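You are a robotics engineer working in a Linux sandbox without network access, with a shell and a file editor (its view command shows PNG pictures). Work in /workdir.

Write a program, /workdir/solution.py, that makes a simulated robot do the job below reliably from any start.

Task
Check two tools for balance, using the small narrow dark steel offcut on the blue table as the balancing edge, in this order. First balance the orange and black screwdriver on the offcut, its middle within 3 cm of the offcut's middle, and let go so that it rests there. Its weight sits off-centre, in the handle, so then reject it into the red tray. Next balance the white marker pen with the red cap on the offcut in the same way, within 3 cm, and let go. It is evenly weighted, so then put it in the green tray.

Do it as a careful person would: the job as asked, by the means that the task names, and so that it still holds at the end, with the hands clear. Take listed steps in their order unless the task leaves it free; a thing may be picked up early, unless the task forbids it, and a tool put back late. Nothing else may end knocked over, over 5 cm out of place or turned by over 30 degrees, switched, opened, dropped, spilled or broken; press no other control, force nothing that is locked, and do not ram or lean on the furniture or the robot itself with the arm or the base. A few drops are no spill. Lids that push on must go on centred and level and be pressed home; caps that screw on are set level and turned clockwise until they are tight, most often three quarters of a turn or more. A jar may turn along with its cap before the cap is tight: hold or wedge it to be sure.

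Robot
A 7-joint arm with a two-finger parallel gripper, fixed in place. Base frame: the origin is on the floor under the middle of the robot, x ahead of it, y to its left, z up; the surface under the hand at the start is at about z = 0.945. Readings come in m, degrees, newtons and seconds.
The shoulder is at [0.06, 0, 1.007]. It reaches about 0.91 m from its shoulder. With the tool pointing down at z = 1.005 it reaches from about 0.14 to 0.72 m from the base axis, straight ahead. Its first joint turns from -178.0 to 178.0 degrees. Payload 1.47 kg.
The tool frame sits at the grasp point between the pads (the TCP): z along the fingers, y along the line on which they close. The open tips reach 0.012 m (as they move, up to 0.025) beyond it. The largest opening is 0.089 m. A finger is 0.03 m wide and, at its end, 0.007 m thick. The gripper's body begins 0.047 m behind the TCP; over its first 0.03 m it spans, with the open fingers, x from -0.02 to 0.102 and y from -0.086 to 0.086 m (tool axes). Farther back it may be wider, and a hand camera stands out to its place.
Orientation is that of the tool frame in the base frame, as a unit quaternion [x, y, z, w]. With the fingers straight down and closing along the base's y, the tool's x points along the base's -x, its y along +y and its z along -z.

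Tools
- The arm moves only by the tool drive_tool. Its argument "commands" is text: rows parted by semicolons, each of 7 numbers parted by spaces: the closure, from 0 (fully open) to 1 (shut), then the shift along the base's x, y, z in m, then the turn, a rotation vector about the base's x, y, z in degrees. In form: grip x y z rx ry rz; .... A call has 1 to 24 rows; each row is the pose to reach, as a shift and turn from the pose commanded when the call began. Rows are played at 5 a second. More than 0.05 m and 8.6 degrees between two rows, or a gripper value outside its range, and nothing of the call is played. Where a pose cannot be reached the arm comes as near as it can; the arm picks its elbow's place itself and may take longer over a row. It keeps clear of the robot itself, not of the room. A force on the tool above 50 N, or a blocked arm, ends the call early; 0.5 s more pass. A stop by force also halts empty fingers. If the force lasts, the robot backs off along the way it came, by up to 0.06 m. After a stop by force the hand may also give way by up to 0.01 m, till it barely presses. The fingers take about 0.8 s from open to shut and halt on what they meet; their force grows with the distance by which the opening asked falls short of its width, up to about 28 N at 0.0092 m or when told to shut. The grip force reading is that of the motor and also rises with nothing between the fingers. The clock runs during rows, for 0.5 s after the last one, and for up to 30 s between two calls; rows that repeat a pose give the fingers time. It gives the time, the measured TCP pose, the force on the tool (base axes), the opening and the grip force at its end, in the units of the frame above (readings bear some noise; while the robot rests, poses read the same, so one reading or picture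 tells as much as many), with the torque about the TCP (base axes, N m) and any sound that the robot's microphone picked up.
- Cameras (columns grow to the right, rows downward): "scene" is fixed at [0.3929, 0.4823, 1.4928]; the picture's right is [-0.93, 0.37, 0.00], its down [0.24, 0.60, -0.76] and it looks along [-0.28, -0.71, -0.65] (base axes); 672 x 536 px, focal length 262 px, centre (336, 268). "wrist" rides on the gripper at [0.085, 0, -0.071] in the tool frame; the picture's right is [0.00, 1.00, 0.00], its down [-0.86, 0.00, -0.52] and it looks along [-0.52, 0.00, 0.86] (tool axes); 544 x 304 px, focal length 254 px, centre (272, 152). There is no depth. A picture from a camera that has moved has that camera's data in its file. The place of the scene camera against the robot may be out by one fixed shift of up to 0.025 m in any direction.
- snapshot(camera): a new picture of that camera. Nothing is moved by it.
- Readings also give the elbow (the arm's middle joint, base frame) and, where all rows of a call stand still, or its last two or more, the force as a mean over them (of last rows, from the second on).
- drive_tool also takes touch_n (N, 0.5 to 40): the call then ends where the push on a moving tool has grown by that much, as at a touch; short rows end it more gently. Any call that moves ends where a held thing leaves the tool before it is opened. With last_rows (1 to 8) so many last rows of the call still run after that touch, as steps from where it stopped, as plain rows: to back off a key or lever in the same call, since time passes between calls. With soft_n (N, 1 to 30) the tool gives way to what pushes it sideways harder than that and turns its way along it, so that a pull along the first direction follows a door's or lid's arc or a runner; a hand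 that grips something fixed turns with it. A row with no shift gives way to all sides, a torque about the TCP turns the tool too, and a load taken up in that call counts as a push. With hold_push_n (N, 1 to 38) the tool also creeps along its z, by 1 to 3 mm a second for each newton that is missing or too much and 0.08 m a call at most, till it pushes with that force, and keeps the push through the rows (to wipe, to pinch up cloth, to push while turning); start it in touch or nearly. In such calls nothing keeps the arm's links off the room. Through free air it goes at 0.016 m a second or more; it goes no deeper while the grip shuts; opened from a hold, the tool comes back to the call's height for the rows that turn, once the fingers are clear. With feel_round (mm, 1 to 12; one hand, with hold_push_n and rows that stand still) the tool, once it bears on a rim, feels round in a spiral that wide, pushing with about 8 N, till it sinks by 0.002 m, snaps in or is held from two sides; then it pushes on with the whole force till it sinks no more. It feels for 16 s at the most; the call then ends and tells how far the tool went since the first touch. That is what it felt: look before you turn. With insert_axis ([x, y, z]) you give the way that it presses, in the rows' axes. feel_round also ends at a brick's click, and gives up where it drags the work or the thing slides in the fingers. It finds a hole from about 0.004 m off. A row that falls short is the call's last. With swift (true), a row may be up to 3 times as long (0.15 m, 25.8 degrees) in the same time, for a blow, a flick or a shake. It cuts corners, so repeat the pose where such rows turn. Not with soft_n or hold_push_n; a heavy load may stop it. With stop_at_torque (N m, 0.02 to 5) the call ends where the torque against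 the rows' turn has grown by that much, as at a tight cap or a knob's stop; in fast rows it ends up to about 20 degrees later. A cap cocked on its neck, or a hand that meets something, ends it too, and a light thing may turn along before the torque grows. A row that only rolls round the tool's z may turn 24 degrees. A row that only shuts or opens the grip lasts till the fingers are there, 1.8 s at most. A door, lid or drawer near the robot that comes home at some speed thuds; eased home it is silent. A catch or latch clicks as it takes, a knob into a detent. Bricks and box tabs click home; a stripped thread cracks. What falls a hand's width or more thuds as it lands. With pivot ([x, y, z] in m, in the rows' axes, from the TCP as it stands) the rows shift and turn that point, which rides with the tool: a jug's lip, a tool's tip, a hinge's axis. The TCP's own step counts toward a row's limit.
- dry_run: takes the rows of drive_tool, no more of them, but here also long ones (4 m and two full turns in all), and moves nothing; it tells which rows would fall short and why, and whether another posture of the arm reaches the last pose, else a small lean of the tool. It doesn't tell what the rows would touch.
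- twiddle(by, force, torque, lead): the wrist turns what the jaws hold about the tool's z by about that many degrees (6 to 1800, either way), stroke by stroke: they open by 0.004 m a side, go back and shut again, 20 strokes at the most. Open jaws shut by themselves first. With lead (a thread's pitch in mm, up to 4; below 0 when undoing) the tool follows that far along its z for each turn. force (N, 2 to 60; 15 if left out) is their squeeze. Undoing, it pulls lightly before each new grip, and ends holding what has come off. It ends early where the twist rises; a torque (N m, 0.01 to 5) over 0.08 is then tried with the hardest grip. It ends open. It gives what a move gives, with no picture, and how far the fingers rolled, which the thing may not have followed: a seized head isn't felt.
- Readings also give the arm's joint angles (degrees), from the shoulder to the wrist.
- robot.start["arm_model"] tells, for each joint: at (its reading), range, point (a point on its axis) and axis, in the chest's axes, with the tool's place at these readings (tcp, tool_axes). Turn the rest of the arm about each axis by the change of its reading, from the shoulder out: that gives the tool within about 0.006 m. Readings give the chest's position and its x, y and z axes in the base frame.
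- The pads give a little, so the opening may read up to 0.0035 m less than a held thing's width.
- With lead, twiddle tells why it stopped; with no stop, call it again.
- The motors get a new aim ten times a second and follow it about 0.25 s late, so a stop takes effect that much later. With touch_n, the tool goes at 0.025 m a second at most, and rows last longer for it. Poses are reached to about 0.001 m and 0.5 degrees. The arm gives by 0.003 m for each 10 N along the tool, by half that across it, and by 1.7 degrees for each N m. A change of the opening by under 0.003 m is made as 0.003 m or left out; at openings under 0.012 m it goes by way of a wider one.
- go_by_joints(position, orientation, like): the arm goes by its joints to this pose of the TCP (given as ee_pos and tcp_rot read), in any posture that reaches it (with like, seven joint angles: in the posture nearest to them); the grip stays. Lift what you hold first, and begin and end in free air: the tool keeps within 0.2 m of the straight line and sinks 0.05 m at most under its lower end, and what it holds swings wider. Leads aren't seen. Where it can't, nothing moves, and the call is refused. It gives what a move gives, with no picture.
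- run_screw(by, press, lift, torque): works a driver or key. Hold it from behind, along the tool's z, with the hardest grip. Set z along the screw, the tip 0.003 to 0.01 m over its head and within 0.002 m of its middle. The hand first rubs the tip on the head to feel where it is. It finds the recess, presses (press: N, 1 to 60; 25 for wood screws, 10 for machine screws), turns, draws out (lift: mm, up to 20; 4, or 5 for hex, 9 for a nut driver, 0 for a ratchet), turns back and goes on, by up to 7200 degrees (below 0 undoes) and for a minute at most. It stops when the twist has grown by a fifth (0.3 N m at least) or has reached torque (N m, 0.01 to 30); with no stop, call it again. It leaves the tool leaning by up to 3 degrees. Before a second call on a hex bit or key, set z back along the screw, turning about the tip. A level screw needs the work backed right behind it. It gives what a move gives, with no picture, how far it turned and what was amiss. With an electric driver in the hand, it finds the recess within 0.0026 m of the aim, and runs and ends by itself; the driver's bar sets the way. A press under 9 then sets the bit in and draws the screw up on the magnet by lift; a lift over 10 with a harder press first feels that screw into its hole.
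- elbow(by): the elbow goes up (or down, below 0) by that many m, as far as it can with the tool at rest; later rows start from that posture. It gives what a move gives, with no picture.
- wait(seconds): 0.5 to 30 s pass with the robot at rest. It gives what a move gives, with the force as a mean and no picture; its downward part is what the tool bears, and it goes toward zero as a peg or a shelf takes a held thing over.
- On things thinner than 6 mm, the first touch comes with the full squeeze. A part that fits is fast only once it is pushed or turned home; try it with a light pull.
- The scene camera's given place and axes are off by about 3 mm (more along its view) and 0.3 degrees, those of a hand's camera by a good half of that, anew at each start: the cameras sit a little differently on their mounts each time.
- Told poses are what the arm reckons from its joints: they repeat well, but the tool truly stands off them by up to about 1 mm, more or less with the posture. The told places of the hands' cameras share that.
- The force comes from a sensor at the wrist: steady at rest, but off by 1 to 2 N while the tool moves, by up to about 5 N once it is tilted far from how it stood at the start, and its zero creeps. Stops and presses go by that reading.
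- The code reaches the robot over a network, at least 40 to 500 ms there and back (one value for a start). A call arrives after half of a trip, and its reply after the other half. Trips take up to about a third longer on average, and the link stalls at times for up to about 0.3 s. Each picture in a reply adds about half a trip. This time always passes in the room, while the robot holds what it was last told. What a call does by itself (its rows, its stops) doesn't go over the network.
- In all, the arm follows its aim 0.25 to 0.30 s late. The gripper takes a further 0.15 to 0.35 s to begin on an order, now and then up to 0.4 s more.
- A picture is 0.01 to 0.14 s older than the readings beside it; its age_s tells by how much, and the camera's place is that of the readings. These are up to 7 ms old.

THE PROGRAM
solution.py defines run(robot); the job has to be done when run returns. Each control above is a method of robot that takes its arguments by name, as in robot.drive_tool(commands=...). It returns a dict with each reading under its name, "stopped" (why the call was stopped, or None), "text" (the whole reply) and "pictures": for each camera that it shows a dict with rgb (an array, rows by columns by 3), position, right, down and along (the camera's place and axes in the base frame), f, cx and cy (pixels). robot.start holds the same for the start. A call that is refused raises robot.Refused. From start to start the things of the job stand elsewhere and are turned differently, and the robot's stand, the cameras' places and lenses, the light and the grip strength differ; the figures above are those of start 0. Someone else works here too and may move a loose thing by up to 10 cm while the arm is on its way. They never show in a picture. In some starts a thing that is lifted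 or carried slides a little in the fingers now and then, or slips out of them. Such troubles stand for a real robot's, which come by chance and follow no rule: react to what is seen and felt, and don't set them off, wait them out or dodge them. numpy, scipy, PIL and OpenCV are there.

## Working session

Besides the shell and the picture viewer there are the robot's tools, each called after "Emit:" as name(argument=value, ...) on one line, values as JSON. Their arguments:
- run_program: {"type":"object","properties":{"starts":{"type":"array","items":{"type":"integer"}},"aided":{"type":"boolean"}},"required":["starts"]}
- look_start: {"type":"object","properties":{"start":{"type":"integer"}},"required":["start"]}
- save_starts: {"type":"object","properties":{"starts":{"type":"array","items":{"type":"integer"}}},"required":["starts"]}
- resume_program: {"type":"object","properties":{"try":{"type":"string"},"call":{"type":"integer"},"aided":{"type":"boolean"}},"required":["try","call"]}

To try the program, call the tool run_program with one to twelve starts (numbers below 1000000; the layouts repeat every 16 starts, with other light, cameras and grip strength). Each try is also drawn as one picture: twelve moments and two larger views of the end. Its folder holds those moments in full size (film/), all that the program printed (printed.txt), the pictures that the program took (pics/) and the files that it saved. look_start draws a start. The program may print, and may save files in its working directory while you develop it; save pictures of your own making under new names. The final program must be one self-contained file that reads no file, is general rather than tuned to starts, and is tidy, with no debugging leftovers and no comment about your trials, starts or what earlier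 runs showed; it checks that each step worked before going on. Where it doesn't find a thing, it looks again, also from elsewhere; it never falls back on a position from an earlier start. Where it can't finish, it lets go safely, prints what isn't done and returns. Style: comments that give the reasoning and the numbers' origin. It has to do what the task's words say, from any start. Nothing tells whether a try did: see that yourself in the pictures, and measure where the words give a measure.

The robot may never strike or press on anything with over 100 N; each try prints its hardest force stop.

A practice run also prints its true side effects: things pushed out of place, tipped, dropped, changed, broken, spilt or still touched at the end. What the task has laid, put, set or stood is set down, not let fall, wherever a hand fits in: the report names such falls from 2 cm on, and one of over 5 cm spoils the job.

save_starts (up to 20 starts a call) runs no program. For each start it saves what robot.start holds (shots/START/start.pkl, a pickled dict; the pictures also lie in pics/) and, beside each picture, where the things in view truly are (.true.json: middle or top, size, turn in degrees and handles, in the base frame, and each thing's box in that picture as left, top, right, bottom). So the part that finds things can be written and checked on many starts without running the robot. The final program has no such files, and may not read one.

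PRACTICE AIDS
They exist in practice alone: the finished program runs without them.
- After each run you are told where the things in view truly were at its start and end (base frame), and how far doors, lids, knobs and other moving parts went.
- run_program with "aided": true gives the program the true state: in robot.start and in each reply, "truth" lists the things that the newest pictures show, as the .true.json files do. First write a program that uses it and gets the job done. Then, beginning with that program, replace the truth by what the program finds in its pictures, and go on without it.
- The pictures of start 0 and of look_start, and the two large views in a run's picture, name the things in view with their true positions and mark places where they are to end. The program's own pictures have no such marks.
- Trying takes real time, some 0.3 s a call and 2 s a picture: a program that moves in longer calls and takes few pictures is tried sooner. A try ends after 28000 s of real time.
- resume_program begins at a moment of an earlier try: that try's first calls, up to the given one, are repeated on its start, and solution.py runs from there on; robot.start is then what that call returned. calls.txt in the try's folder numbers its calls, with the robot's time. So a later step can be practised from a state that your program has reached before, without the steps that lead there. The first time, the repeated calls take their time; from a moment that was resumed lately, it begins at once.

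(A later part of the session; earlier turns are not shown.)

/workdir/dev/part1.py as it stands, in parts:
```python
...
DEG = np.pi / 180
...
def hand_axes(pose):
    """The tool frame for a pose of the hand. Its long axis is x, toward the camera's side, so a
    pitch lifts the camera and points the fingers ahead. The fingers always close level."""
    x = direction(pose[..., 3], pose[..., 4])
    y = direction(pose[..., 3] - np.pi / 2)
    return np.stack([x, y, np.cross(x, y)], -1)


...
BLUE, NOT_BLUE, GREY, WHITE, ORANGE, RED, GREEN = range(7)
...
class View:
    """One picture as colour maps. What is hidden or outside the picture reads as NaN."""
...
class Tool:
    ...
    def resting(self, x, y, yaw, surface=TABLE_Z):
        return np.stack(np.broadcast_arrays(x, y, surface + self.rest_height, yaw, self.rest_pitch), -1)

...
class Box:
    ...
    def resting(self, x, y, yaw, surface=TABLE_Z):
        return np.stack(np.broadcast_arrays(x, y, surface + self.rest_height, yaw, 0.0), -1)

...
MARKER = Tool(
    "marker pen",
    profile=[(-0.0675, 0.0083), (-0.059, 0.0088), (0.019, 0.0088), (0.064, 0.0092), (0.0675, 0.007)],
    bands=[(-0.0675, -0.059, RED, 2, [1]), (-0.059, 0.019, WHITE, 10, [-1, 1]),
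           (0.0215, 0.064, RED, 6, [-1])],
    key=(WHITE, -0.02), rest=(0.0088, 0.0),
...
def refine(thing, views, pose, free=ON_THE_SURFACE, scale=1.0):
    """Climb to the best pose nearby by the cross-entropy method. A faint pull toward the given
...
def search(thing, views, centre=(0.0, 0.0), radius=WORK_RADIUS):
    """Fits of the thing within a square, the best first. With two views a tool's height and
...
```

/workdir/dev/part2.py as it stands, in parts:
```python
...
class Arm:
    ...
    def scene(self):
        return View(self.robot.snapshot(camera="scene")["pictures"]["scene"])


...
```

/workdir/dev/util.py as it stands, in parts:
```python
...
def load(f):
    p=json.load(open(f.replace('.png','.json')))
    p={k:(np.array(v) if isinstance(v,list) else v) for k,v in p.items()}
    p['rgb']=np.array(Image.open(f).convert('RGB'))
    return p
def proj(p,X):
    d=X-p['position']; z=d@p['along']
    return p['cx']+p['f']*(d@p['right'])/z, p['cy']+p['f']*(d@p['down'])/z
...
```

Emit:
run_program(starts=[3,4,5,8,10,13,14,15], aided=true)

```text
start 3: the program ran to its end; ended at 302 s after 192 calls; force stops 0; side effects: none; picture: runs/010_start3/film.png
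truly, at the start (base frame, m): cross screwdriver middle [0.584, -0.151, 0.96], turned -135.0 degrees; steel offcut middle [0.636, 0.027, 0.95], turned -7.0 degrees; red scrap tray middle [0.269, -0.339, 0.975], turned -135.0 degrees; marker pen middle [0.466, -0.101, 0.954], turned -135.0 degrees; green finished work tray middle [0.504, -0.585, 0.965], turned -107.0 degrees; flange nut middle [0.634, -0.322, 0.99], turned -135.0 degrees
truly, at the end (base frame, m): cross screwdriver middle [0.267, -0.338, 0.964], turned -166.0 degrees; red scrap tray middle [0.269, -0.339, 0.975], turned -135.0 degrees; marker pen middle [0.504, -0.585, 0.958], turned 123.0 degrees; green finished work tray middle [0.504, -0.585, 0.965], turned -107.0 degrees; flange nut middle [0.634, -0.322, 0.99], turned -135.0 degrees; flange nut middle [0.704, -0.393, 0.99], turned -135.0 degrees
screwdriver to red tray: the screwdriver slipped out of the fingers

start 4: the program ran to its end; ended at 245 s after 172 calls; force stops 0; side effects: none; picture: runs/010_start4/film.png
truly, at the start (base frame, m): cross screwdriver middle [0.725, 0.211, 0.96], turned -135.0 degrees; steel offcut middle [0.461, -0.018, 0.95], turned 95.0 degrees; red scrap tray middle [0.243, -0.328, 0.975], turned -49.0 degrees; marker pen middle [0.658, -0.08, 0.954], turned -135.0 degrees; green finished work tray middle [0.565, -0.604, 0.965], turned 153.0 degrees
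truly, at the end (base frame, m): cross screwdriver middle [0.238, -0.327, 0.964], turned 150.0 degrees; steel offcut middle [0.461, -0.018, 0.95], turned 95.0 degrees; red scrap tray middle [0.243, -0.328, 0.975], turned -49.0 degrees; marker pen middle [0.544, -0.589, 0.958], turned 133.0 degrees; green finished work tray middle [0.565, -0.604, 0.965], turned 153.0 degrees; flange nut middle [0.634, -0.322, 0.99], turned -135.0 degrees; clamp bar middle [0.767, -0.189, 0.978], turned -135.0 degrees; steel clamping fixture middle [0.802, -0.225, 0.976], turned -135.0 degrees

start 5: the program ran to its end; ended at 325 s after 193 calls; force stops 0; side effects: none; picture: runs/010_start5/film.png
truly, at the start (base frame, m): cross screwdriver middle [0.518, 0.202, 0.96], turned -90.0 degrees; steel offcut middle [0.409, 0.116, 0.95], turned 143.0 degrees; red scrap tray middle [0.498, -0.108, 0.975], turned 158.0 degrees; marker pen middle [0.46, 0.444, 0.954], turned -90.0 degrees; green finished work tray middle [0.82, -0.097, 0.965], turned -77.0 degrees
truly, at the end (base frame, m): cross screwdriver middle [0.499, -0.104, 0.961], turned 163.0 degrees; steel offcut middle [0.409, 0.116, 0.95], turned 143.0 degrees; red scrap tray middle [0.498, -0.108, 0.975], turned 158.0 degrees; marker pen middle [0.818, -0.096, 0.958], turned 173.0 degrees; green finished work tray middle [0.82, -0.097, 0.965], turned -77.0 degrees; flange nut middle [0.676, 0.17, 0.99], turned -90.0 degrees; flange nut middle [0.776, 0.17, 0.99], turned -90.0 degrees; clamp bar middle [0.676, 0.358, 0.978], turned -90.0 degrees; steel coupon middle [0.688, 0.358, 0.971], turned -90.0 degrees; steel clamping fixture middle [0.726, 0.358, 0.976], turned -90.0 degrees
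screwdriver to offcut: the screwdriver has moved

start 8: the program ran to its end; ended at 277 s after 193 calls; force stops 0; side effects: none; picture: runs/010_start8/film.png
truly, at the start (base frame, m): cross screwdriver middle [0.778, -0.017, 0.96], turned -135.0 degrees; steel offcut middle [0.578, -0.194, 0.95], turned -69.0 degrees; red scrap tray middle [0.27, -0.389, 0.975], turned -44.0 degrees; marker pen middle [0.636, 0.032, 0.954], turned -135.0 degrees; green finished work tray middle [0.506, -0.619, 0.965], turned -32.0 degrees; flange nut middle [0.634, -0.393, 0.99], turned -135.0 degrees; clamp bar middle [0.767, -0.26, 0.978], turned -135.0 degrees; steel coupon middle [0.775, -0.269, 0.971], turned -135.0 degrees
truly, at the end (base frame, m): cross screwdriver middle [0.27, -0.388, 0.964], turned -64.0 degrees; steel offcut middle [0.579, -0.194, 0.95], turned -69.0 degrees; red scrap tray middle [0.27, -0.389, 0.975], turned -44.0 degrees; marker pen middle [0.506, -0.616, 0.958], turned 128.0 degrees; green finished work tray middle [0.506, -0.619, 0.965], turned -32.0 degrees; flange nut middle [0.634, -0.393, 0.99], turned -135.0 degrees; flange nut middle [0.704, -0.464, 0.99], turned -135.0 degrees; clamp bar middle [0.767, -0.26, 0.978], turned -135.0 degrees; steel coupon middle [0.775, -0.269, 0.971], turned -135.0 degrees; steel clamping fixture middle [0.802, -0.295, 0.976], turned -135.0 degrees
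truly, parts that move: cover glass drawer slides from 0 (shut) to 82 (open) mm: -0 at the start, -0 to -0 on the way, -0 at the end
screwdriver to offcut: the screwdriver has moved

start 10: the program ran to its end; ended at 453 s after 292 calls; force stops 0; side effects: offcut was pushed out of place; scrap tray was pushed out of place; picture: runs/010_start10/film.png
truly, at the start (base frame, m): cross screwdriver middle [0.513, -0.143, 0.96], turned -135.0 degrees; steel offcut middle [0.373, -0.417, 0.95], turned -133.0 degrees; red scrap tray middle [0.258, -0.329, 0.975], turned -135.0 degrees; marker pen middle [0.631, 0.045, 0.954], turned -135.0 degrees; green finished work tray middle [0.477, -0.643, 0.965], turned -134.0 degrees; flange nut middle [0.563, -0.393, 0.99], turned -135.0 degrees; clamp bar middle [0.696, -0.26, 0.978], turned -135.0 degrees; steel coupon middle [0.705, -0.269, 0.971], turned -135.0 degrees
truly, at the end (base frame, m): cross screwdriver middle [0.156, -0.284, 0.964], turned 53.0 degrees; steel offcut middle [0.319, -0.404, 0.95], turned -67.0 degrees; red scrap tray middle [0.157, -0.282, 0.975], turned -117.0 degrees; marker pen middle [0.479, -0.639, 0.958], turned 125.0 degrees; green finished work tray middle [0.477, -0.643, 0.965], turned -134.0 degrees; flange nut middle [0.563, -0.393, 0.99], turned -135.0 degrees; clamp bar middle [0.696, -0.26, 0.978], turned -135.0 degrees; steel clamping fixture middle [0.731, -0.295, 0.976], turned -135.0 degrees; clamp bar middle [0.767, -0.331, 0.978], turned -135.0 degrees
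truly, parts that move: cover glass drawer slides from 0 (shut) to 82 (open) mm: -0 at the start, -0 to -0 on the way, -0 at the end
marker pen to offcut: the marker pen could not be laid on the offcut

start 13: the program ran to its end; ended at 305 s after 189 calls; force stops 0; side effects: none; picture: runs/010_start13/film.png
truly, at the start (base frame, m): cross screwdriver middle [0.825, 0.089, 0.96], turned -135.0 degrees; steel offcut middle [0.552, -0.143, 0.95], turned -137.0 degrees; red scrap tray middle [0.289, -0.303, 0.975], turned -52.0 degrees; marker pen middle [0.56, 0.013, 0.954], turned -135.0 degrees; green finished work tray middle [0.467, -0.563, 0.965], turned -39.0 degrees; flange nut middle [0.634, -0.322, 0.99], turned -135.0 degrees
truly, at the end (base frame, m): cross screwdriver middle [0.286, -0.3, 0.964], turned 139.0 degrees; steel offcut middle [0.552, -0.143, 0.95], turned -137.0 degrees; red scrap tray middle [0.289, -0.303, 0.975], turned -52.0 degrees; marker pen middle [0.444, -0.543, 0.958], turned 132.0 degrees; green finished work tray middle [0.467, -0.563, 0.965], turned -39.0 degrees
truly, parts that move: cover glass drawer slides from 0 (shut) to 82 (open) mm: -0 at the start, -0 to -0 on the way, -0 at the end
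marker pen to offcut: the marker pen has moved

start 14: the program ran to its end; ended at 245 s after 172 calls; force stops 0; side effects: none; picture: runs/010_start14/film.png
truly, at the start (base frame, m): cross screwdriver middle [0.662, 0.039, 0.96], turned -135.0 degrees; steel offcut middle [0.38, -0.159, 0.95], turned -45.0 degrees; red scrap tray middle [0.229, -0.291, 0.975], turned -138.0 degrees; marker pen middle [0.501, 0.056, 0.954], turned -135.0 degrees; green finished work tray middle [0.496, -0.548, 0.965], turned -131.0 degrees; flange nut middle [0.598, -0.287, 0.99], turned -135.0 degrees
truly, at the end (base frame, m): cross screwdriver middle [0.228, -0.291, 0.964], turned 173.0 degrees; steel offcut middle [0.38, -0.159, 0.95], turned -45.0 degrees; red scrap tray middle [0.229, -0.291, 0.975], turned -138.0 degrees; marker pen middle [0.496, -0.547, 0.958], turned 139.0 degrees; green finished work tray middle [0.496, -0.548, 0.965], turned -131.0 degrees; flange nut middle [0.598, -0.287, 0.99], turned -135.0 degrees
truly, parts that move: cover glass drawer slides from 0 (shut) to 82 (open) mm: -0 at the start, -0 to -0 on the way, -0 at the end

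start 15: the program ran to its end; ended at 267 s after 172 calls; force stops 0; side effects: none; picture: runs/010_start15/film.png
truly, at the start (base frame, m): cross screwdriver middle [0.525, 0.024, 0.96], turned -135.0 degrees; steel offcut middle [0.357, -0.098, 0.95], turned -112.0 degrees; red scrap tray middle [0.244, -0.302, 0.975], turned -130.0 degrees; marker pen middle [0.454, -0.147, 0.954], turned -135.0 degrees; green finished work tray middle [0.512, -0.581, 0.965], turned -100.0 degrees
truly, at the end (base frame, m): cross screwdriver middle [0.242, -0.301, 0.964], turned 101.0 degrees; steel offcut middle [0.357, -0.098, 0.95], turned -112.0 degrees; red scrap tray middle [0.244, -0.302, 0.975], turned -130.0 degrees; marker pen middle [0.512, -0.582, 0.958], turned 131.0 degrees; green finished work tray middle [0.512, -0.581, 0.965], turned -100.0 degrees
```

```bash
cd /workdir; grep -v -e '  look' -e 'held:' runs/010_start10/log.txt | cut -c1-175 | head -90
```

```text
[  2   5.1] === transfer screwdriver -> offcut
[  8  13.1] located red tray (0.258 -0.330 0.9750 yaw 46 pitch 0.0) err along 0.7 lat 0.6 z 0.0 yaw 0.5 (tilt 0.0)
[ 12  19.9] located green tray (0.477 -0.643 0.9650 yaw 46 pitch 0.0) err along 0.1 lat 0.4 z 0.0 yaw 0.3 (tilt 0.0)
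[ 16  26.3] located offcut (0.373 -0.418 0.9500 yaw 48 pitch 0.0) err along 0.7 lat 1.1 z 0.0 yaw 0.6 (tilt 0.0)
[ 20  32.4] located screwdriver (0.515 -0.143 0.9616 yaw -135 pitch -3.6) err along -1.9 lat 1.3 z 1.6 yaw -0.2 (tilt 0.0)
[ 20  32.4] plan grip -0.072 sign 1 lean 12 cost 1.7 open 0.0515 (0.568 -0.090 0.9765 yaw -135 pitch 9.2) gap 56.3
[ 27  49.2]   TRUE middle [72.876  1.543 29.173] foot/top [0.945, 0.976]
[ 27  49.2] picked; opening 0.0336 force 28.1 q [ -9  13   2  98  -8  75 131]
[ 31  58.9]   TRUE middle [73.129  0.233 29.224] foot/top [1.041, 1.082]
[ 33  60.8]   TRUE middle [72.741  0.083 33.163] foot/top [1.04, 1.077]
[ 33  60.8] located offcut (0.373 -0.416 0.9500 yaw 49 pitch 0.0) err along -0.6 lat -0.1 z 0.0 yaw 1.6 (tilt 0.0)
[ 36  66.1]   TRUE middle [72.458  0.486 35.197] foot/top [0.965, 1.021]
[ 39  71.0]   stop: stopped in row 4: the force on the tool changed by as much as was aske z 0.9932 F [-0.5, -0.1, 0.8]
[ 39  71.0] lowered: 6.7 mm high; cost 2.5 open 0.0515 (0.381 -0.410 0.9678 yaw 59 pitch -2.8) q [ -24   26  -49   87   26   82 -135]
[ 49  86.0] located screwdriver (0.379 -0.410 0.9714 yaw 56 pitch -3.9) err along -1.8 lat -0.3 z 1.4 yaw 0.3 (tilt 0.0)
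[ 49  86.0] CHECK ok screwdriver offcut est off 7.3 true off 11.4 z 0.9700 tilt 0.0
[ 51  89.2] === transfer screwdriver -> red tray
[ 57  94.8] located red tray (0.258 -0.330 0.9750 yaw 46 pitch 0.0) err along 0.5 lat 0.5 z 0.0 yaw 0.7 (tilt 0.0)
[ 61  99.4] located screwdriver (0.379 -0.410 0.9711 yaw 56 pitch -4.0) err along -1.9 lat -0.5 z 1.1 yaw 0.2 (tilt 0.0)
[ 61  99.4] plan grip -0.072 sign 1 lean 12 cost 2.5 open 0.0455 (0.338 -0.472 0.9865 yaw 56 pitch 9.2) gap 8.1
[ 68 113.8]   TRUE middle [72.617 -0.169 29.301] foot/top [0.955, 0.986]
[ 68 113.8] picked; opening 0.0336 force 27.5 q [ -44   19  -22   90   16   78 -126]
[ 71 117.2]   TRUE middle [73.159  0.376 28.059] foot/top [1.068, 1.108]
[ 73 119.1]   TRUE middle [72.869 -0.963 28.335] foot/top [1.068, 1.108]
[ 73 119.1] located red tray (0.257 -0.333 0.9750 yaw 47 pitch 0.0) err along 3.5 lat 1.9 z 0.0 yaw 1.7 (tilt 0.0)
[ 76 124.5]   TRUE middle [72.757 -1.317 29.957] foot/top [0.972, 1.012]
[ 79 130.4]   stop: stopped in row 9: the force on the tool changed by as much as was aske z 0.9818 F [-0.4, 0.1, 1.2]
[ 79 130.4] lowered: 1.3 mm high; cost 0.4 open 0.0515 (0.257 -0.333 0.9618 yaw 37 pitch -2.8) q [ -44  -13  -29  126    3   68 -110]
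[ 89 145.9] located screwdriver (0.257 -0.332 0.9643 yaw 37 pitch -5.5) err along -1.4 lat -1.6 z 0.3 yaw 0.1 (tilt 0.0)
[ 89 145.9] CHECK ok screwdriver red tray est off 7.1 true off 1.4 z 0.9640 tilt 0.0
[ 91 148.9] === transfer marker pen -> offcut
[ 97 154.1] located offcut (0.373 -0.418 0.9500 yaw 48 pitch 0.0) err along 1.3 lat 0.5 z 0.0 yaw 0.6 (tilt 0.0)
[166 250.1] located marker pen (0.633 0.045 0.9585 yaw -135 pitch 0.5) err along -1.4 lat 1.8 z 4.5 yaw -0.2 (tilt 0.0)
[166 250.1] plan grip -0.035 sign -1 lean 0 cost 1.1 open 0.0360 (0.658 0.069 0.9727 yaw 45 pitch 0.0) gap 72.9
[173 264.4]   TRUE middle [-36.591  -1.644  18.632] foot/top [0.945, 0.963]
[173 264.4] picked; opening 0.0164 force 27.9 q [ 21  27 -19  81   9  73 -44]
[176 271.9]   TRUE middle [-40.915   0.095  54.855] foot/top [0.969, 1.073]
[177 271.9] TRUTH moved red tray [-0.055  0.029  0.     0.192]
[178 274.0]   TRUE middle [-41.315  -1.316  54.409] foot/top [0.969, 1.073]
[178 274.0] located offcut (0.374 -0.417 0.9500 yaw 48 pitch 0.0) err along 0.3 lat 0.3 z 0.0 yaw 0.9 (tilt 0.0)
[180 277.8]   stop: stopped in row 3: the force on the tool changed by as much as was aske z 1.0612 F [0.3, -0.5, 0.2]
[182 279.1]   TRUE middle [-23.045   2.267  68.201] foot/top [0.943, 1.076]
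[183 279.1] TRUTH moved offcut [-0.055  0.013  0.     1.134]
[184 281.0]   TRUE middle [-24.671  -2.427  66.583] foot/top [0.944, 1.073]
[187 287.1]   TRUE middle [-26.116  -1.291  65.571] foot/top [0.943, 1.074]
[189 288.8]   TRUE middle [-42.903  -1.172  54.829] foot/top [0.967, 1.075]
[191 291.2]   TRUE middle [-41.879  -1.209  54.41 ] foot/top [0.968, 1.075]
[192 291.2] TRUTH moved red tray [-0.046  0.018  0.     0.122]
[193 293.3]   TRUE middle [-42.397  -2.316  53.653] foot/top [0.968, 1.075]
[193 293.3] located offcut (0.319 -0.405 0.9500 yaw 113 pitch 0.0) err along 0.9 lat -0.1 z 0.0 yaw -0.3 (tilt 0.0)
[195 298.2]   stop: stopped in row 5: the force on the tool changed by as much as was aske z 1.0525 F [-0.3, -0.5, 0.0]
[198 301.3]   TRUE middle [-42.384  -2.5    54.523] foot/top [0.967, 1.076]
[200 303.2]   TRUE middle [-43.558  -1.769  54.897] foot/top [0.967, 1.075]
[200 303.2] located offcut (0.319 -0.405 0.9500 yaw 113 pitch 0.0) err along 0.6 lat -0.6 z 0.0 yaw 0.2 (tilt 0.0)
[202 307.9]   stop: stopped in row 5: the force on the tool changed by as much as was aske z 1.0505 F [0.3, -0.5, -0.2]
[202 307.9] SETBACK the marker pen could not be laid on the offcut
[206 318.1]   stop: stopped in row 8: the force on the tool changed by as much as was aske z 1.0487 F [0.2, -0.4, -0.1]
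[206 318.1] lowered: 76.0 mm high; cost 1.1 open 0.0360 (0.633 0.045 0.9538 yaw -135 pitch 0.0) q [ 39  35 -52  67  27  90 -53]
[210 323.7] === transfer marker pen -> offcut
[216 332.3] located offcut (0.319 -0.405 0.9500 yaw 113 pitch 0.0) err along 1.3 lat -0.4 z 0.0 yaw 0.2 (tilt 0.0)
[220 338.3] located marker pen (0.637 0.047 0.9592 yaw -135 pitch 1.2) err along -1.3 lat 1.4 z 5.2 yaw 0.4 (tilt 18.0)
[220 338.3] plan grip -0.002 sign -1 lean 0 cost 1.1 open 0.0360 (0.638 0.048 0.9727 yaw 45 pitch 0.0) gap 80.7
[227 351.4]   TRUE middle [-3.965 -1.3   18.497] foot/top [0.943, 0.966]
[227 351.4] picked; opening 0.0168 force 27.4 q [  9  22  -6  88   2  71 -42]
[230 357.1]   TRUE middle [-4.349 -1.108 20.203] foot/top [1.044, 1.068]
[232 359.0]   TRUE middle [-3.998 -1.124 20.29 ] foot/top [1.043, 1.067]
[232 359.0] located offcut (0.319 -0.405 0.9500 yaw 113 pitch 0.0) err along 1.1 lat -0.5 z 0.0 yaw 0.4 (tilt 0.0)
[235 364.3]   TRUE middle [-3.999 -1.276 19.803] foot/top [0.982, 1.006]
[238 370.1]   stop: stopped in row 9: the force on the tool changed by as much as was aske z 0.9838 F [0.2, -0.1, 0.5]
[238 370.1] lowered: 1.1 mm high; cost 0.2 open 0.0360 (0.319 -0.405 0.9638 yaw -167 pitch 0.0) q [-14   3 -44 112   2  66 -72]
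[248 384.5] located marker pen (0.318 -0.406 0.9675 yaw -167 pitch 0.6) err along -0.4 lat 2.0 z 3.5 yaw 0.1 (tilt 18.0)
[248 384.5] CHECK ok marker pen offcut est off 1.4 true off 2.0 z 0.9640 tilt 18.0
[250 387.4] === transfer marker pen -> green tray
[256 395.5] located green tray (0.477 -0.644 0.9650 yaw 46 pitch 0.0) err along 0.1 lat 0.7 z 0.0 yaw 0.3 (tilt 0.0)
[260 401.2] located marker pen (0.318 -0.406 0.9675 yaw -167 pitch 0.7) err along -0.6 lat 2.1 z 3.5 yaw 0.1 (tilt 18.0)
[260 401.2] plan grip -0.002 sign -1 lean 32 cost 1.3 open 0.0360 (0.318 -0.406 0.9874 yaw 13 pitch 32.0) gap 22.3
[267 414.7]   TRUE middle [-12.817  -2.006  19.349] foot/top [0.952, 0.976]
[267 414.7] picked; opening 0.0168 force 27.4 q [ -31   -2  -39  120   35   62 -101]
[270 419.4]   TRUE middle [-15.593  -1.98   22.095] foot/top [1.036, 1.067]
[272 421.5]   TRUE middle [-15.362  -1.376  22.705] foot/top [1.035, 1.067]
[272 421.5] located green tray (0.478 -0.641 0.9650 yaw 45 pitch 0.0) err along -2.0 lat -0.1 z 0.0 yaw -1.1 (tilt 0.0)
[275 428.1]   TRUE middle [-16.249  -2.062  22.377] foot/top [0.969, 1.001]
[278 433.9]   stop: stopped in row 6: the force on the tool changed by as much as was aske z 0.9859 F [0.9, -1.0, 0.8]
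[278 433.9] lowered: 4.5 mm high; cost 0.1 open 0.0360 (0.478 -0.641 0.9578 yaw 125 pitch 0.0) q [-36  42 -31  72  32  41 -18]
[288 446.9] located marker pen (0.478 -0.640 0.9638 yaw 125 pitch 1.0) err along -0.6 lat 1.2 z 5.8 yaw -0.2 (tilt 18.0)
[288 446.9] CHECK ok marker pen green tray est off 0.4 true off 4.5 z 0.9580 tilt 18.0
[292 452.9] end, cpu 58
```

View /workdir/runs/010_start10/film.png

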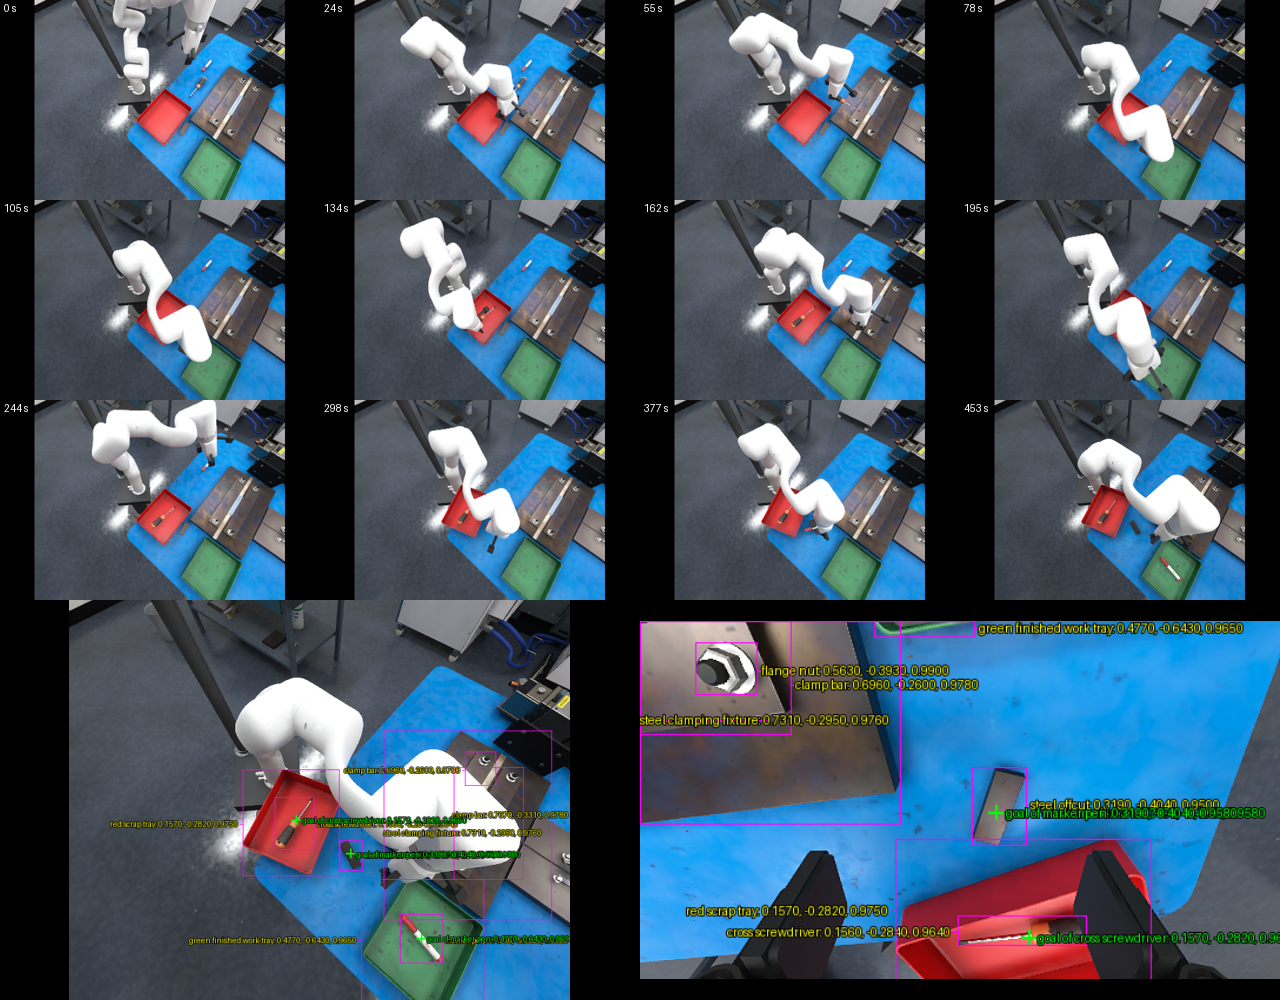

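```bash
cd /workdir; cat > dev/held.py <<'E'
import sys,glob,pickle; sys.path.insert(0,'/workdir/dev')
exec(open('/workdir/dev/part1.py').read()+open('/workdir/dev/part2.py').read())
np.set_printoptions(precision=1,suppress=True,linewidth=170)
def carries(pat):
    out=[]
    for f in sorted(glob.glob(pat+'/held.pkl')):
        H=pickle.load(open(f,'rb')); cur=None
        for e in H:
            if cur is None or e['call']-cur[-1]['call']>9 or (e['hand'][2]<1.0 and e['call']-cur[-1]['call']>5): cur=[]; out.append((f.split('/')[-2],cur))
            cur.append(e)
    return out
def true_middle(e): return (np.array(e['truth']['centre'])-e['hand'][:3])@hand_axes(e['hand'])
if __name__=='__main__':
  for run,c in carries(sys.argv[1]):
    e=c[0]; m0=true_middle(e)
    print(run[4:],e['tool'][:5],'at %.3f s%2d lean %2.0f'%(e['grip'],e['sign'],e['lean']/DEG),'plan err',(m0-e['middle'])[[0,2]]*1e3,'|',' '.join('%.0fs(%.0f,%.0f;h%.0f)'%(x['t']-e['t'],*((true_middle(x)-m0)[[0,2]]*1e3),1e3*np.diff(x['truth']['foot_top_z'])[0]) for x in c[:6]))
E
python3 dev/held.py 'runs/010_*'; for s in 3 5 8 13; do echo == $s; grep -B7 -A3 SETBACK runs/010_start$s/log.txt | grep -v -e '  look' -e 'held:' | cut -c1-160; done
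```

```text
start10 screw at -0.072 s 1 lean 12 plan err [ 2.4 -1.2] | 0s(0,0;h31) 10s(0,0;h41) 12s(-0,4;h37) 17s(-0,6;h56)
start10 screw at -0.072 s 1 lean 12 plan err [ 2.2 -1.1] | 0s(0,0;h31) 3s(1,-1;h40) 5s(0,-1;h40) 11s(0,1;h40)
start10 marke at -0.035 s-1 lean  0 plan err [-1.6 -0.3] | 0s(0,0;h18) 8s(-4,36;h104) 10s(-5,36;h104) 15s(14,50;h133) 17s(12,48;h129) 23s(10,47;h131)
start10 marke at -0.002 s-1 lean  0 plan err [-2.  -0.4] | 0s(0,0;h23) 6s(-0,2;h24) 8s(-0,2;h24) 13s(-0,1;h24)
start10 marke at -0.002 s-1 lean 32 plan err [-0.8 -1. ] | 0s(0,0;h24) 5s(-3,3;h31) 7s(-3,3;h32) 13s(-3,3;h32)
start13 screw at 0.022 s-1 lean 32 plan err [ 1.  -3.6] | 0s(0,0;h35) 6s(-0,0;h46) 9s(0,0;h45) 15s(-0,0;h36)
start13 screw at -0.047 s-1 lean  0 plan err [-1.9 -2.3] | 0s(0,0;h31) 5s(1,1;h42) 7s(1,-0;h40) 12s(0,1;h31)
start13 marke at -0.002 s-1 lean  0 plan err [-1.1 -0.6] | 0s(0,0;h27) 5s(-1,-0;h27) 7s(-1,-1;h27) 13s(-0,-0;h27)
start13 marke at -0.002 s-1 lean 12 plan err [-1.5  0.5] | 0s(0,0;h26) 5s(0,1;h26) 7s(1,0;h26) 13s(1,-0;h26)
start14 screw at -0.047 s-1 lean 12 plan err [-2.  -2.6] | 0s(0,0;h31) 4s(1,0;h41) 6s(0,-1;h41) 11s(1,-1;h31)
start14 screw at -0.047 s-1 lean  0 plan err [-1.4 -2.3] | 0s(0,0;h31) 3s(1,-1;h41) 5s(1,-0;h40) 10s(0,-1;h31)
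start14 marke at -0.002 s-1 lean  0 plan err [-1.8  0.3] | 0s(0,0;h18) 4s(0,-0;h19) 6s(0,0;h19) 12s(0,-0;h19)
start14 marke at -0.002 s-1 lean 24 plan err [-0.6 -0.4] | 0s(0,0;h19) 5s(-1,0;h21) 7s(0,0;h20) 14s(-1,-0;h20)
start15 screw at -0.047 s-1 lean  0 plan err [ 0.6 -1.9] | 0s(0,0;h31) 6s(-2,-0;h41) 8s(-1,-1;h41) 14s(-2,-0;h32)
start15 screw at -0.047 s-1 lean  0 plan err [-0.8 -1.8] | 0s(0,0;h31) 5s(0,-0;h39) 7s(1,-1;h41) 13s(1,-0;h33)
start15 marke at -0.002 s-1 lean  0 plan err [-1.1  0. ] | 0s(0,0;h18) 4s(0,0;h18) 6s(0,0;h19) 11s(1,0;h19)
start15 marke at -0.002 s-1 lean 24 plan err [ 0.9 -0.5] | 0s(0,0;h19) 6s(-1,0;h20) 8s(-1,1;h19) 13s(-1,1;h20)
start3 screw at 0.022 s-1 lean  0 plan err [-0.6 -2.3] | 0s(0,0;h32) 4s(-0,-0;h39) 5s(-1,-0;h40) 10s(-1,0;h36)
start3 screw at -0.047 s-1 lean  0 plan err [-2.2 -2.1] | 0s(0,0;h31)
start3 screw at -0.072 s-1 lean 12 plan err [ 0.2 -2.4] | 0s(0,0;h41) 6s(-1,-0;h50) 8s(-0,-0;h49) 13s(-1,-1;h40)
start3 marke at -0.002 s-1 lean  0 plan err [ 0.1 -0.5] | 0s(0,0;h18) 4s(-0,-0;h19) 6s(-1,-1;h19) 10s(0,0;h19)
start3 marke at -0.002 s-1 lean 24 plan err [ 0.3 -0.1] | 0s(0,0;h19) 6s(-3,3;h22) 8s(-1,2;h21) 13s(-2,2;h21)
start4 screw at -0.047 s-1 lean 24 plan err [-2.9 -4.1] | 0s(0,0;h31) 5s(-0,-0;h43) 7s(1,0;h43) 12s(1,0;h33)
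start4 screw at -0.047 s-1 lean  0 plan err [-4.2 -2.4] | 0s(0,0;h31) 4s(0,-1;h41) 6s(0,-0;h42) 11s(-0,0;h35)
start4 marke at -0.002 s-1 lean  0 plan err [-3.1 -0.3] | 0s(0,0;h18) 4s(-1,1;h20) 6s(-0,1;h18) 11s(-1,1;h19)
start4 marke at -0.002 s-1 lean 32 plan err [-1.6 -1.2] | 0s(0,0;h20) 5s(-0,0;h20) 7s(-1,2;h21) 12s(-1,1;h21)
start5 screw at -0.047 s-1 lean  0 plan err [-0.3  0.7] | 0s(0,0;h53) 6s(0,0;h42) 8s(-0,0;h45) 14s(0,-0;h53)
start5 screw at -0.047 s-1 lean  0 plan err [-1.4  1. ] | 0s(0,0;h53) 4s(1,1;h43) 7s(1,0;h42) 14s(0,-0;h53)
start5 marke at -0.002 s-1 lean  0 plan err [-0.6  0.7] | 0s(0,0;h18) 6s(0,-1;h20) 8s(-0,-0;h19) 14s(0,-1;h20)
start5 marke at -0.002 s-1 lean 32 plan err [-0.9 -0.9] | 0s(0,0;h19) 5s(1,-1;h20) 8s(-0,1;h20) 15s(-0,1;h19)
start8 screw at -0.047 s-1 lean 48 plan err [ 0.6 -1.1] | 0s(0,0;h33) 5s(-0,-0;h40) 7s(-0,-1;h40) 12s(1,0;h34)
start8 screw at -0.047 s 1 lean  0 plan err [ 0.8 -1.2] | 0s(0,0;h31) 4s(0,-1;h41) 6s(0,-0;h42) 11s(1,-0;h31)
start8 marke at -0.002 s-1 lean  0 plan err [-0.4 -0.1] | 0s(0,0;h18) 4s(0,-0;h20) 6s(0,-0;h18) 11s(-0,-0;h19)
start8 marke at -0.002 s-1 lean 32 plan err [-1.1 -1.1] | 0s(0,0;h19) 4s(-1,2;h19) 6s(-0,1;h18) 12s(-1,1;h19)
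== 3
[ 60  95.7] located screwdriver (0.627 0.018 0.9675 yaw -168 pitch -3.1) err along -0.9 lat 0.7 z -2.5 yaw -0.4 (tilt 0.0)
[ 60  95.7] plan grip -0.047 sign -1 lean 0 cost 0.0 open 0.0515 (0.672 0.028 0.9833 yaw 12 pitch 2.8) gap 57.6
[ 67 108.9]   TRUE middle [-49.229  -0.578  11.132] foot/top [0.955, 0.986]
[ 67 108.9] picked; opening 0.0336 force 26.1 q [  6  26  -5  80   3  71 -11]
[ 68 110.8]   stop: stopped in row 5: the held thing left the tool; the commanded pose is  z 1.0638 F [0.3, 0.1, -0.2]
[ 68 110.8] SETBACK the screwdriver slipped out of the fingers
[ 70 113.4] === transfer screwdriver -> red tray
[ 76 121.0] located red tray (0.268 -0.341 0.9750 yaw 45 pitch 0.0) err along 2.5 lat 0.7 z 0.0 yaw -0.1 (tilt 0.0)
== 5
[ 12  23.2] located green tray (0.819 -0.097 0.9650 yaw 103 pitch 0.0) err along -0.2 lat -0.6 z 0.0 yaw -0.1 (tilt 0.0)
[ 16  29.7] located offcut (0.409 0.115 0.9500 yaw 143 pitch 0.0) err along -0.1 lat 0.8 z 0.0 yaw -0.3 (tilt 0.0)
[ 20  35.4] located screwdriver (0.518 0.203 0.9579 yaw -90 pitch -2.8) err along -1.4 lat -0.4 z -2.1 yaw -0.5 (tilt 0.0)
[ 20  35.4] plan grip 0.022 sign -1 lean 0 cost 2.7 open 0.0232 (0.517 0.181 0.9742 yaw 90 pitch 2.8) gap 12.0
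[ 24  45.2] SETBACK the screwdriver has moved
[ 27  50.0] === transfer screwdriver -> offcut
[ 33  58.6] located offcut (0.408 0.115 0.9500 yaw 143 pitch 0.0) err along 0.1 lat 0.9 z 0.0 yaw -0.1 (tilt 0.0)
== 8
[ 12  18.1] located green tray (0.505 -0.619 0.9650 yaw 147 pitch 0.0) err along -0.7 lat -0.3 z 0.0 yaw -0.5 (tilt 0.0)
[ 16  23.9] located offcut (0.578 -0.194 0.9500 yaw 111 pitch 0.0) err along 0.5 lat -0.0 z 0.0 yaw -0.2 (tilt 0.0)
[ 20  28.0] located screwdriver (0.778 -0.017 0.9574 yaw -135 pitch -3.5) err along -0.2 lat -0.3 z -2.6 yaw -0.5 (tilt 0.0)
[ 20  28.0] plan grip 0.022 sign -1 lean 24 cost 3.2 open 0.0232 (0.760 -0.034 0.9785 yaw 45 pitch 26.8) gap 15.6
[ 24  36.1] SETBACK the screwdriver has moved
[ 27  39.9] === transfer screwdriver -> offcut
[ 33  46.8] located offcut (0.578 -0.194 0.9500 yaw 111 pitch 0.0) err along 0.4 lat 0.1 z 0.0 yaw -0.3 (tilt 0.0)
== 13
[ 88 146.0] CHECK ok screwdriver red tray est off 0.9 true off 4.2 z 0.9640 tilt 0.0
[ 90 149.3] === transfer marker pen -> offcut
[ 96 156.6] located offcut (0.552 -0.142 0.9500 yaw 43 pitch 0.0) err along -0.5 lat -0.6 z 0.0 yaw -0.1 (tilt 0.0)
[100 161.0] located marker pen (0.561 0.014 0.9537 yaw -135 pitch 0.3) err along -1.1 lat -0.0 z -0.3 yaw -0.4 (tilt 0.0)
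[100 161.0] plan grip -0.002 sign -1 lean 0 cost 0.1 open 0.0360 (0.562 0.015 0.9727 yaw 45 pitch 0.0) gap 83.1
[104 170.0] SETBACK the marker pen has moved
[107 174.6] === transfer marker pen -> offcut
[113 181.5] located offcut (0.552 -0.142 0.9500 yaw 43 pitch 0.0) err along -0.7 lat -0.7 z 0.0 yaw -0.0 (tilt 0.0)
```

```bash
cd /workdir; grep '  look' runs/010_start10/log.txt | sed -n 9,16p | cut -c1-120; ls runs/010_start10/pics/*scene.png; python3 - <<'E'
import sys; sys.path.insert(0,'dev')
from util import *
exec(open('/workdir/dev/part1.py').read()+open('/workdir/dev/part2.py').read())
np.set_printoptions(precision=3,suppress=True)
ims=[]
for f in sorted(glob.glob('runs/010_start10/pics/*scene.png'))+['runs/008_start10/pics/000_scene.png']:
    p=load(f); v=View(p)
    print(f,[(x.pose,round(x.quality,2)) for x in search(MARKER,[v])])
    print(refine(MARKER,[v],MARKER.resting(0.631,0.045,-135*DEG),scale=2))
    x,y=map(int,proj(p,np.array([0.631,0.045,0.954])))
    crop=p['rgb'][y-30:y+30,x-30:x+30]
    ms=[np.dstack([np.nan_to_num(v.maps[k][y-29:y+31,x-29:x+31])*255]*3).astype('u1') for k in (WHITE,RED,BLUE)]
    ims.append(cv2.resize(np.hstack([crop]+ms),None,fx=5,fy=5,interpolation=cv2.INTER_NEAREST))
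Image.fromarray(np.vstack(ims)).save('pics/m.png')
E
```

```text
[ 73 119.1]   look red tray [ 0.258 -0.327  0.975] 0.22 True q [-46 -32 -18 123   2  89 -96]
[ 89 145.9]   look screwdriver [ 0.257 -0.333  0.958] 0.22 True q [-56 -28   4 127   0  70   7]
[ 97 154.1]   look offcut [ 0.375 -0.418  0.95 ] 0.22 True q [-50 -20  -9 131   0  42  -6]
[101 159.2]   look marker pen [ 0.554 -0.48   0.954] 0.22 True q [-36   9  -4 102  -3  38   7]
[105 163.2]   look marker pen [ 0.632 -0.393  0.954] 0.22 False q [-30  10   0 100  -4  39   8]
[110 173.9]   look marker pen [ 0.856 -0.18   0.954] 0.22 False q [-13  39   8  58 -10  53   8]
[114 178.7]   look marker pen [ 0.827 -0.208  0.954] 0.22 False q [-26  32   9  68  -3  48  -3]
[118 183.1]   look marker pen [ 0.897 -0.137  0.954] 0.22 False q [-10  39   8  58  -9  52   8]
runs/010_start10/pics/000_scene.png
runs/010_start10/pics/129_scene.png
runs/010_start10/pics/217_scene.png
runs/010_start10/pics/000_scene.png [(array([0.633, 0.038, 0.954, 3.928, 0.   ]), np.float64(0.74)), (array([0.661, 0.066, 0.954, 0.776, 0.   ]), np.float64(0.58)), (array([ 0.896, -0.139,  0.954,  0.817,  0.   ]), np.float64(0.42))]
Fit(pose=array([ 0.633,  0.038,  0.954, -2.358,  0.   ]), quality=np.float64(0.7387266755104065), seen=np.float64(1.0))
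runs/010_start10/pics/129_scene.png [(array([ 0.856, -0.18 ,  0.954,  0.755,  0.   ]), np.float64(0.43)), (array([ 0.827, -0.208,  0.954,  3.896,  0.   ]), np.float64(0.43)), (array([ 0.897, -0.137,  0.954,  0.814,  0.   ]), np.float64(0.42))]
Fit(pose=array([ 0.623,  0.055,  0.954, -2.713,  0.   ]), quality=np.float64(0.259133517742157), seen=np.float64(1.0))
runs/010_start10/pics/217_scene.png [(array([ 0.587, -0.448,  0.954,  0.819,  0.   ]), np.float64(0.44)), (array([ 0.868, -0.169,  0.954,  3.986,  0.   ]), np.float64(0.41)), (array([ 0.894, -0.139,  0.954,  0.844,  0.   ]), np.float64(0.41))]
Fit(pose=array([ 0.631,  0.045,  0.954, -2.356,  0.   ]), quality=np.float64(0.0), seen=np.float64(1.0))
runs/008_start10/pics/000_scene.png [(array([0.633, 0.038, 0.954, 3.928, 0.   ]), np.float64(0.74)), (array([0.661, 0.066, 0.954, 0.776, 0.   ]), np.float64(0.58)), (array([ 0.896, -0.139,  0.954,  0.817,  0.   ]), np.float64(0.42))]
Fit(pose=array([ 0.633,  0.038,  0.954, -2.358,  0.   ]), quality=np.float64(0.7387266755104065), seen=np.float64(1.0))
```

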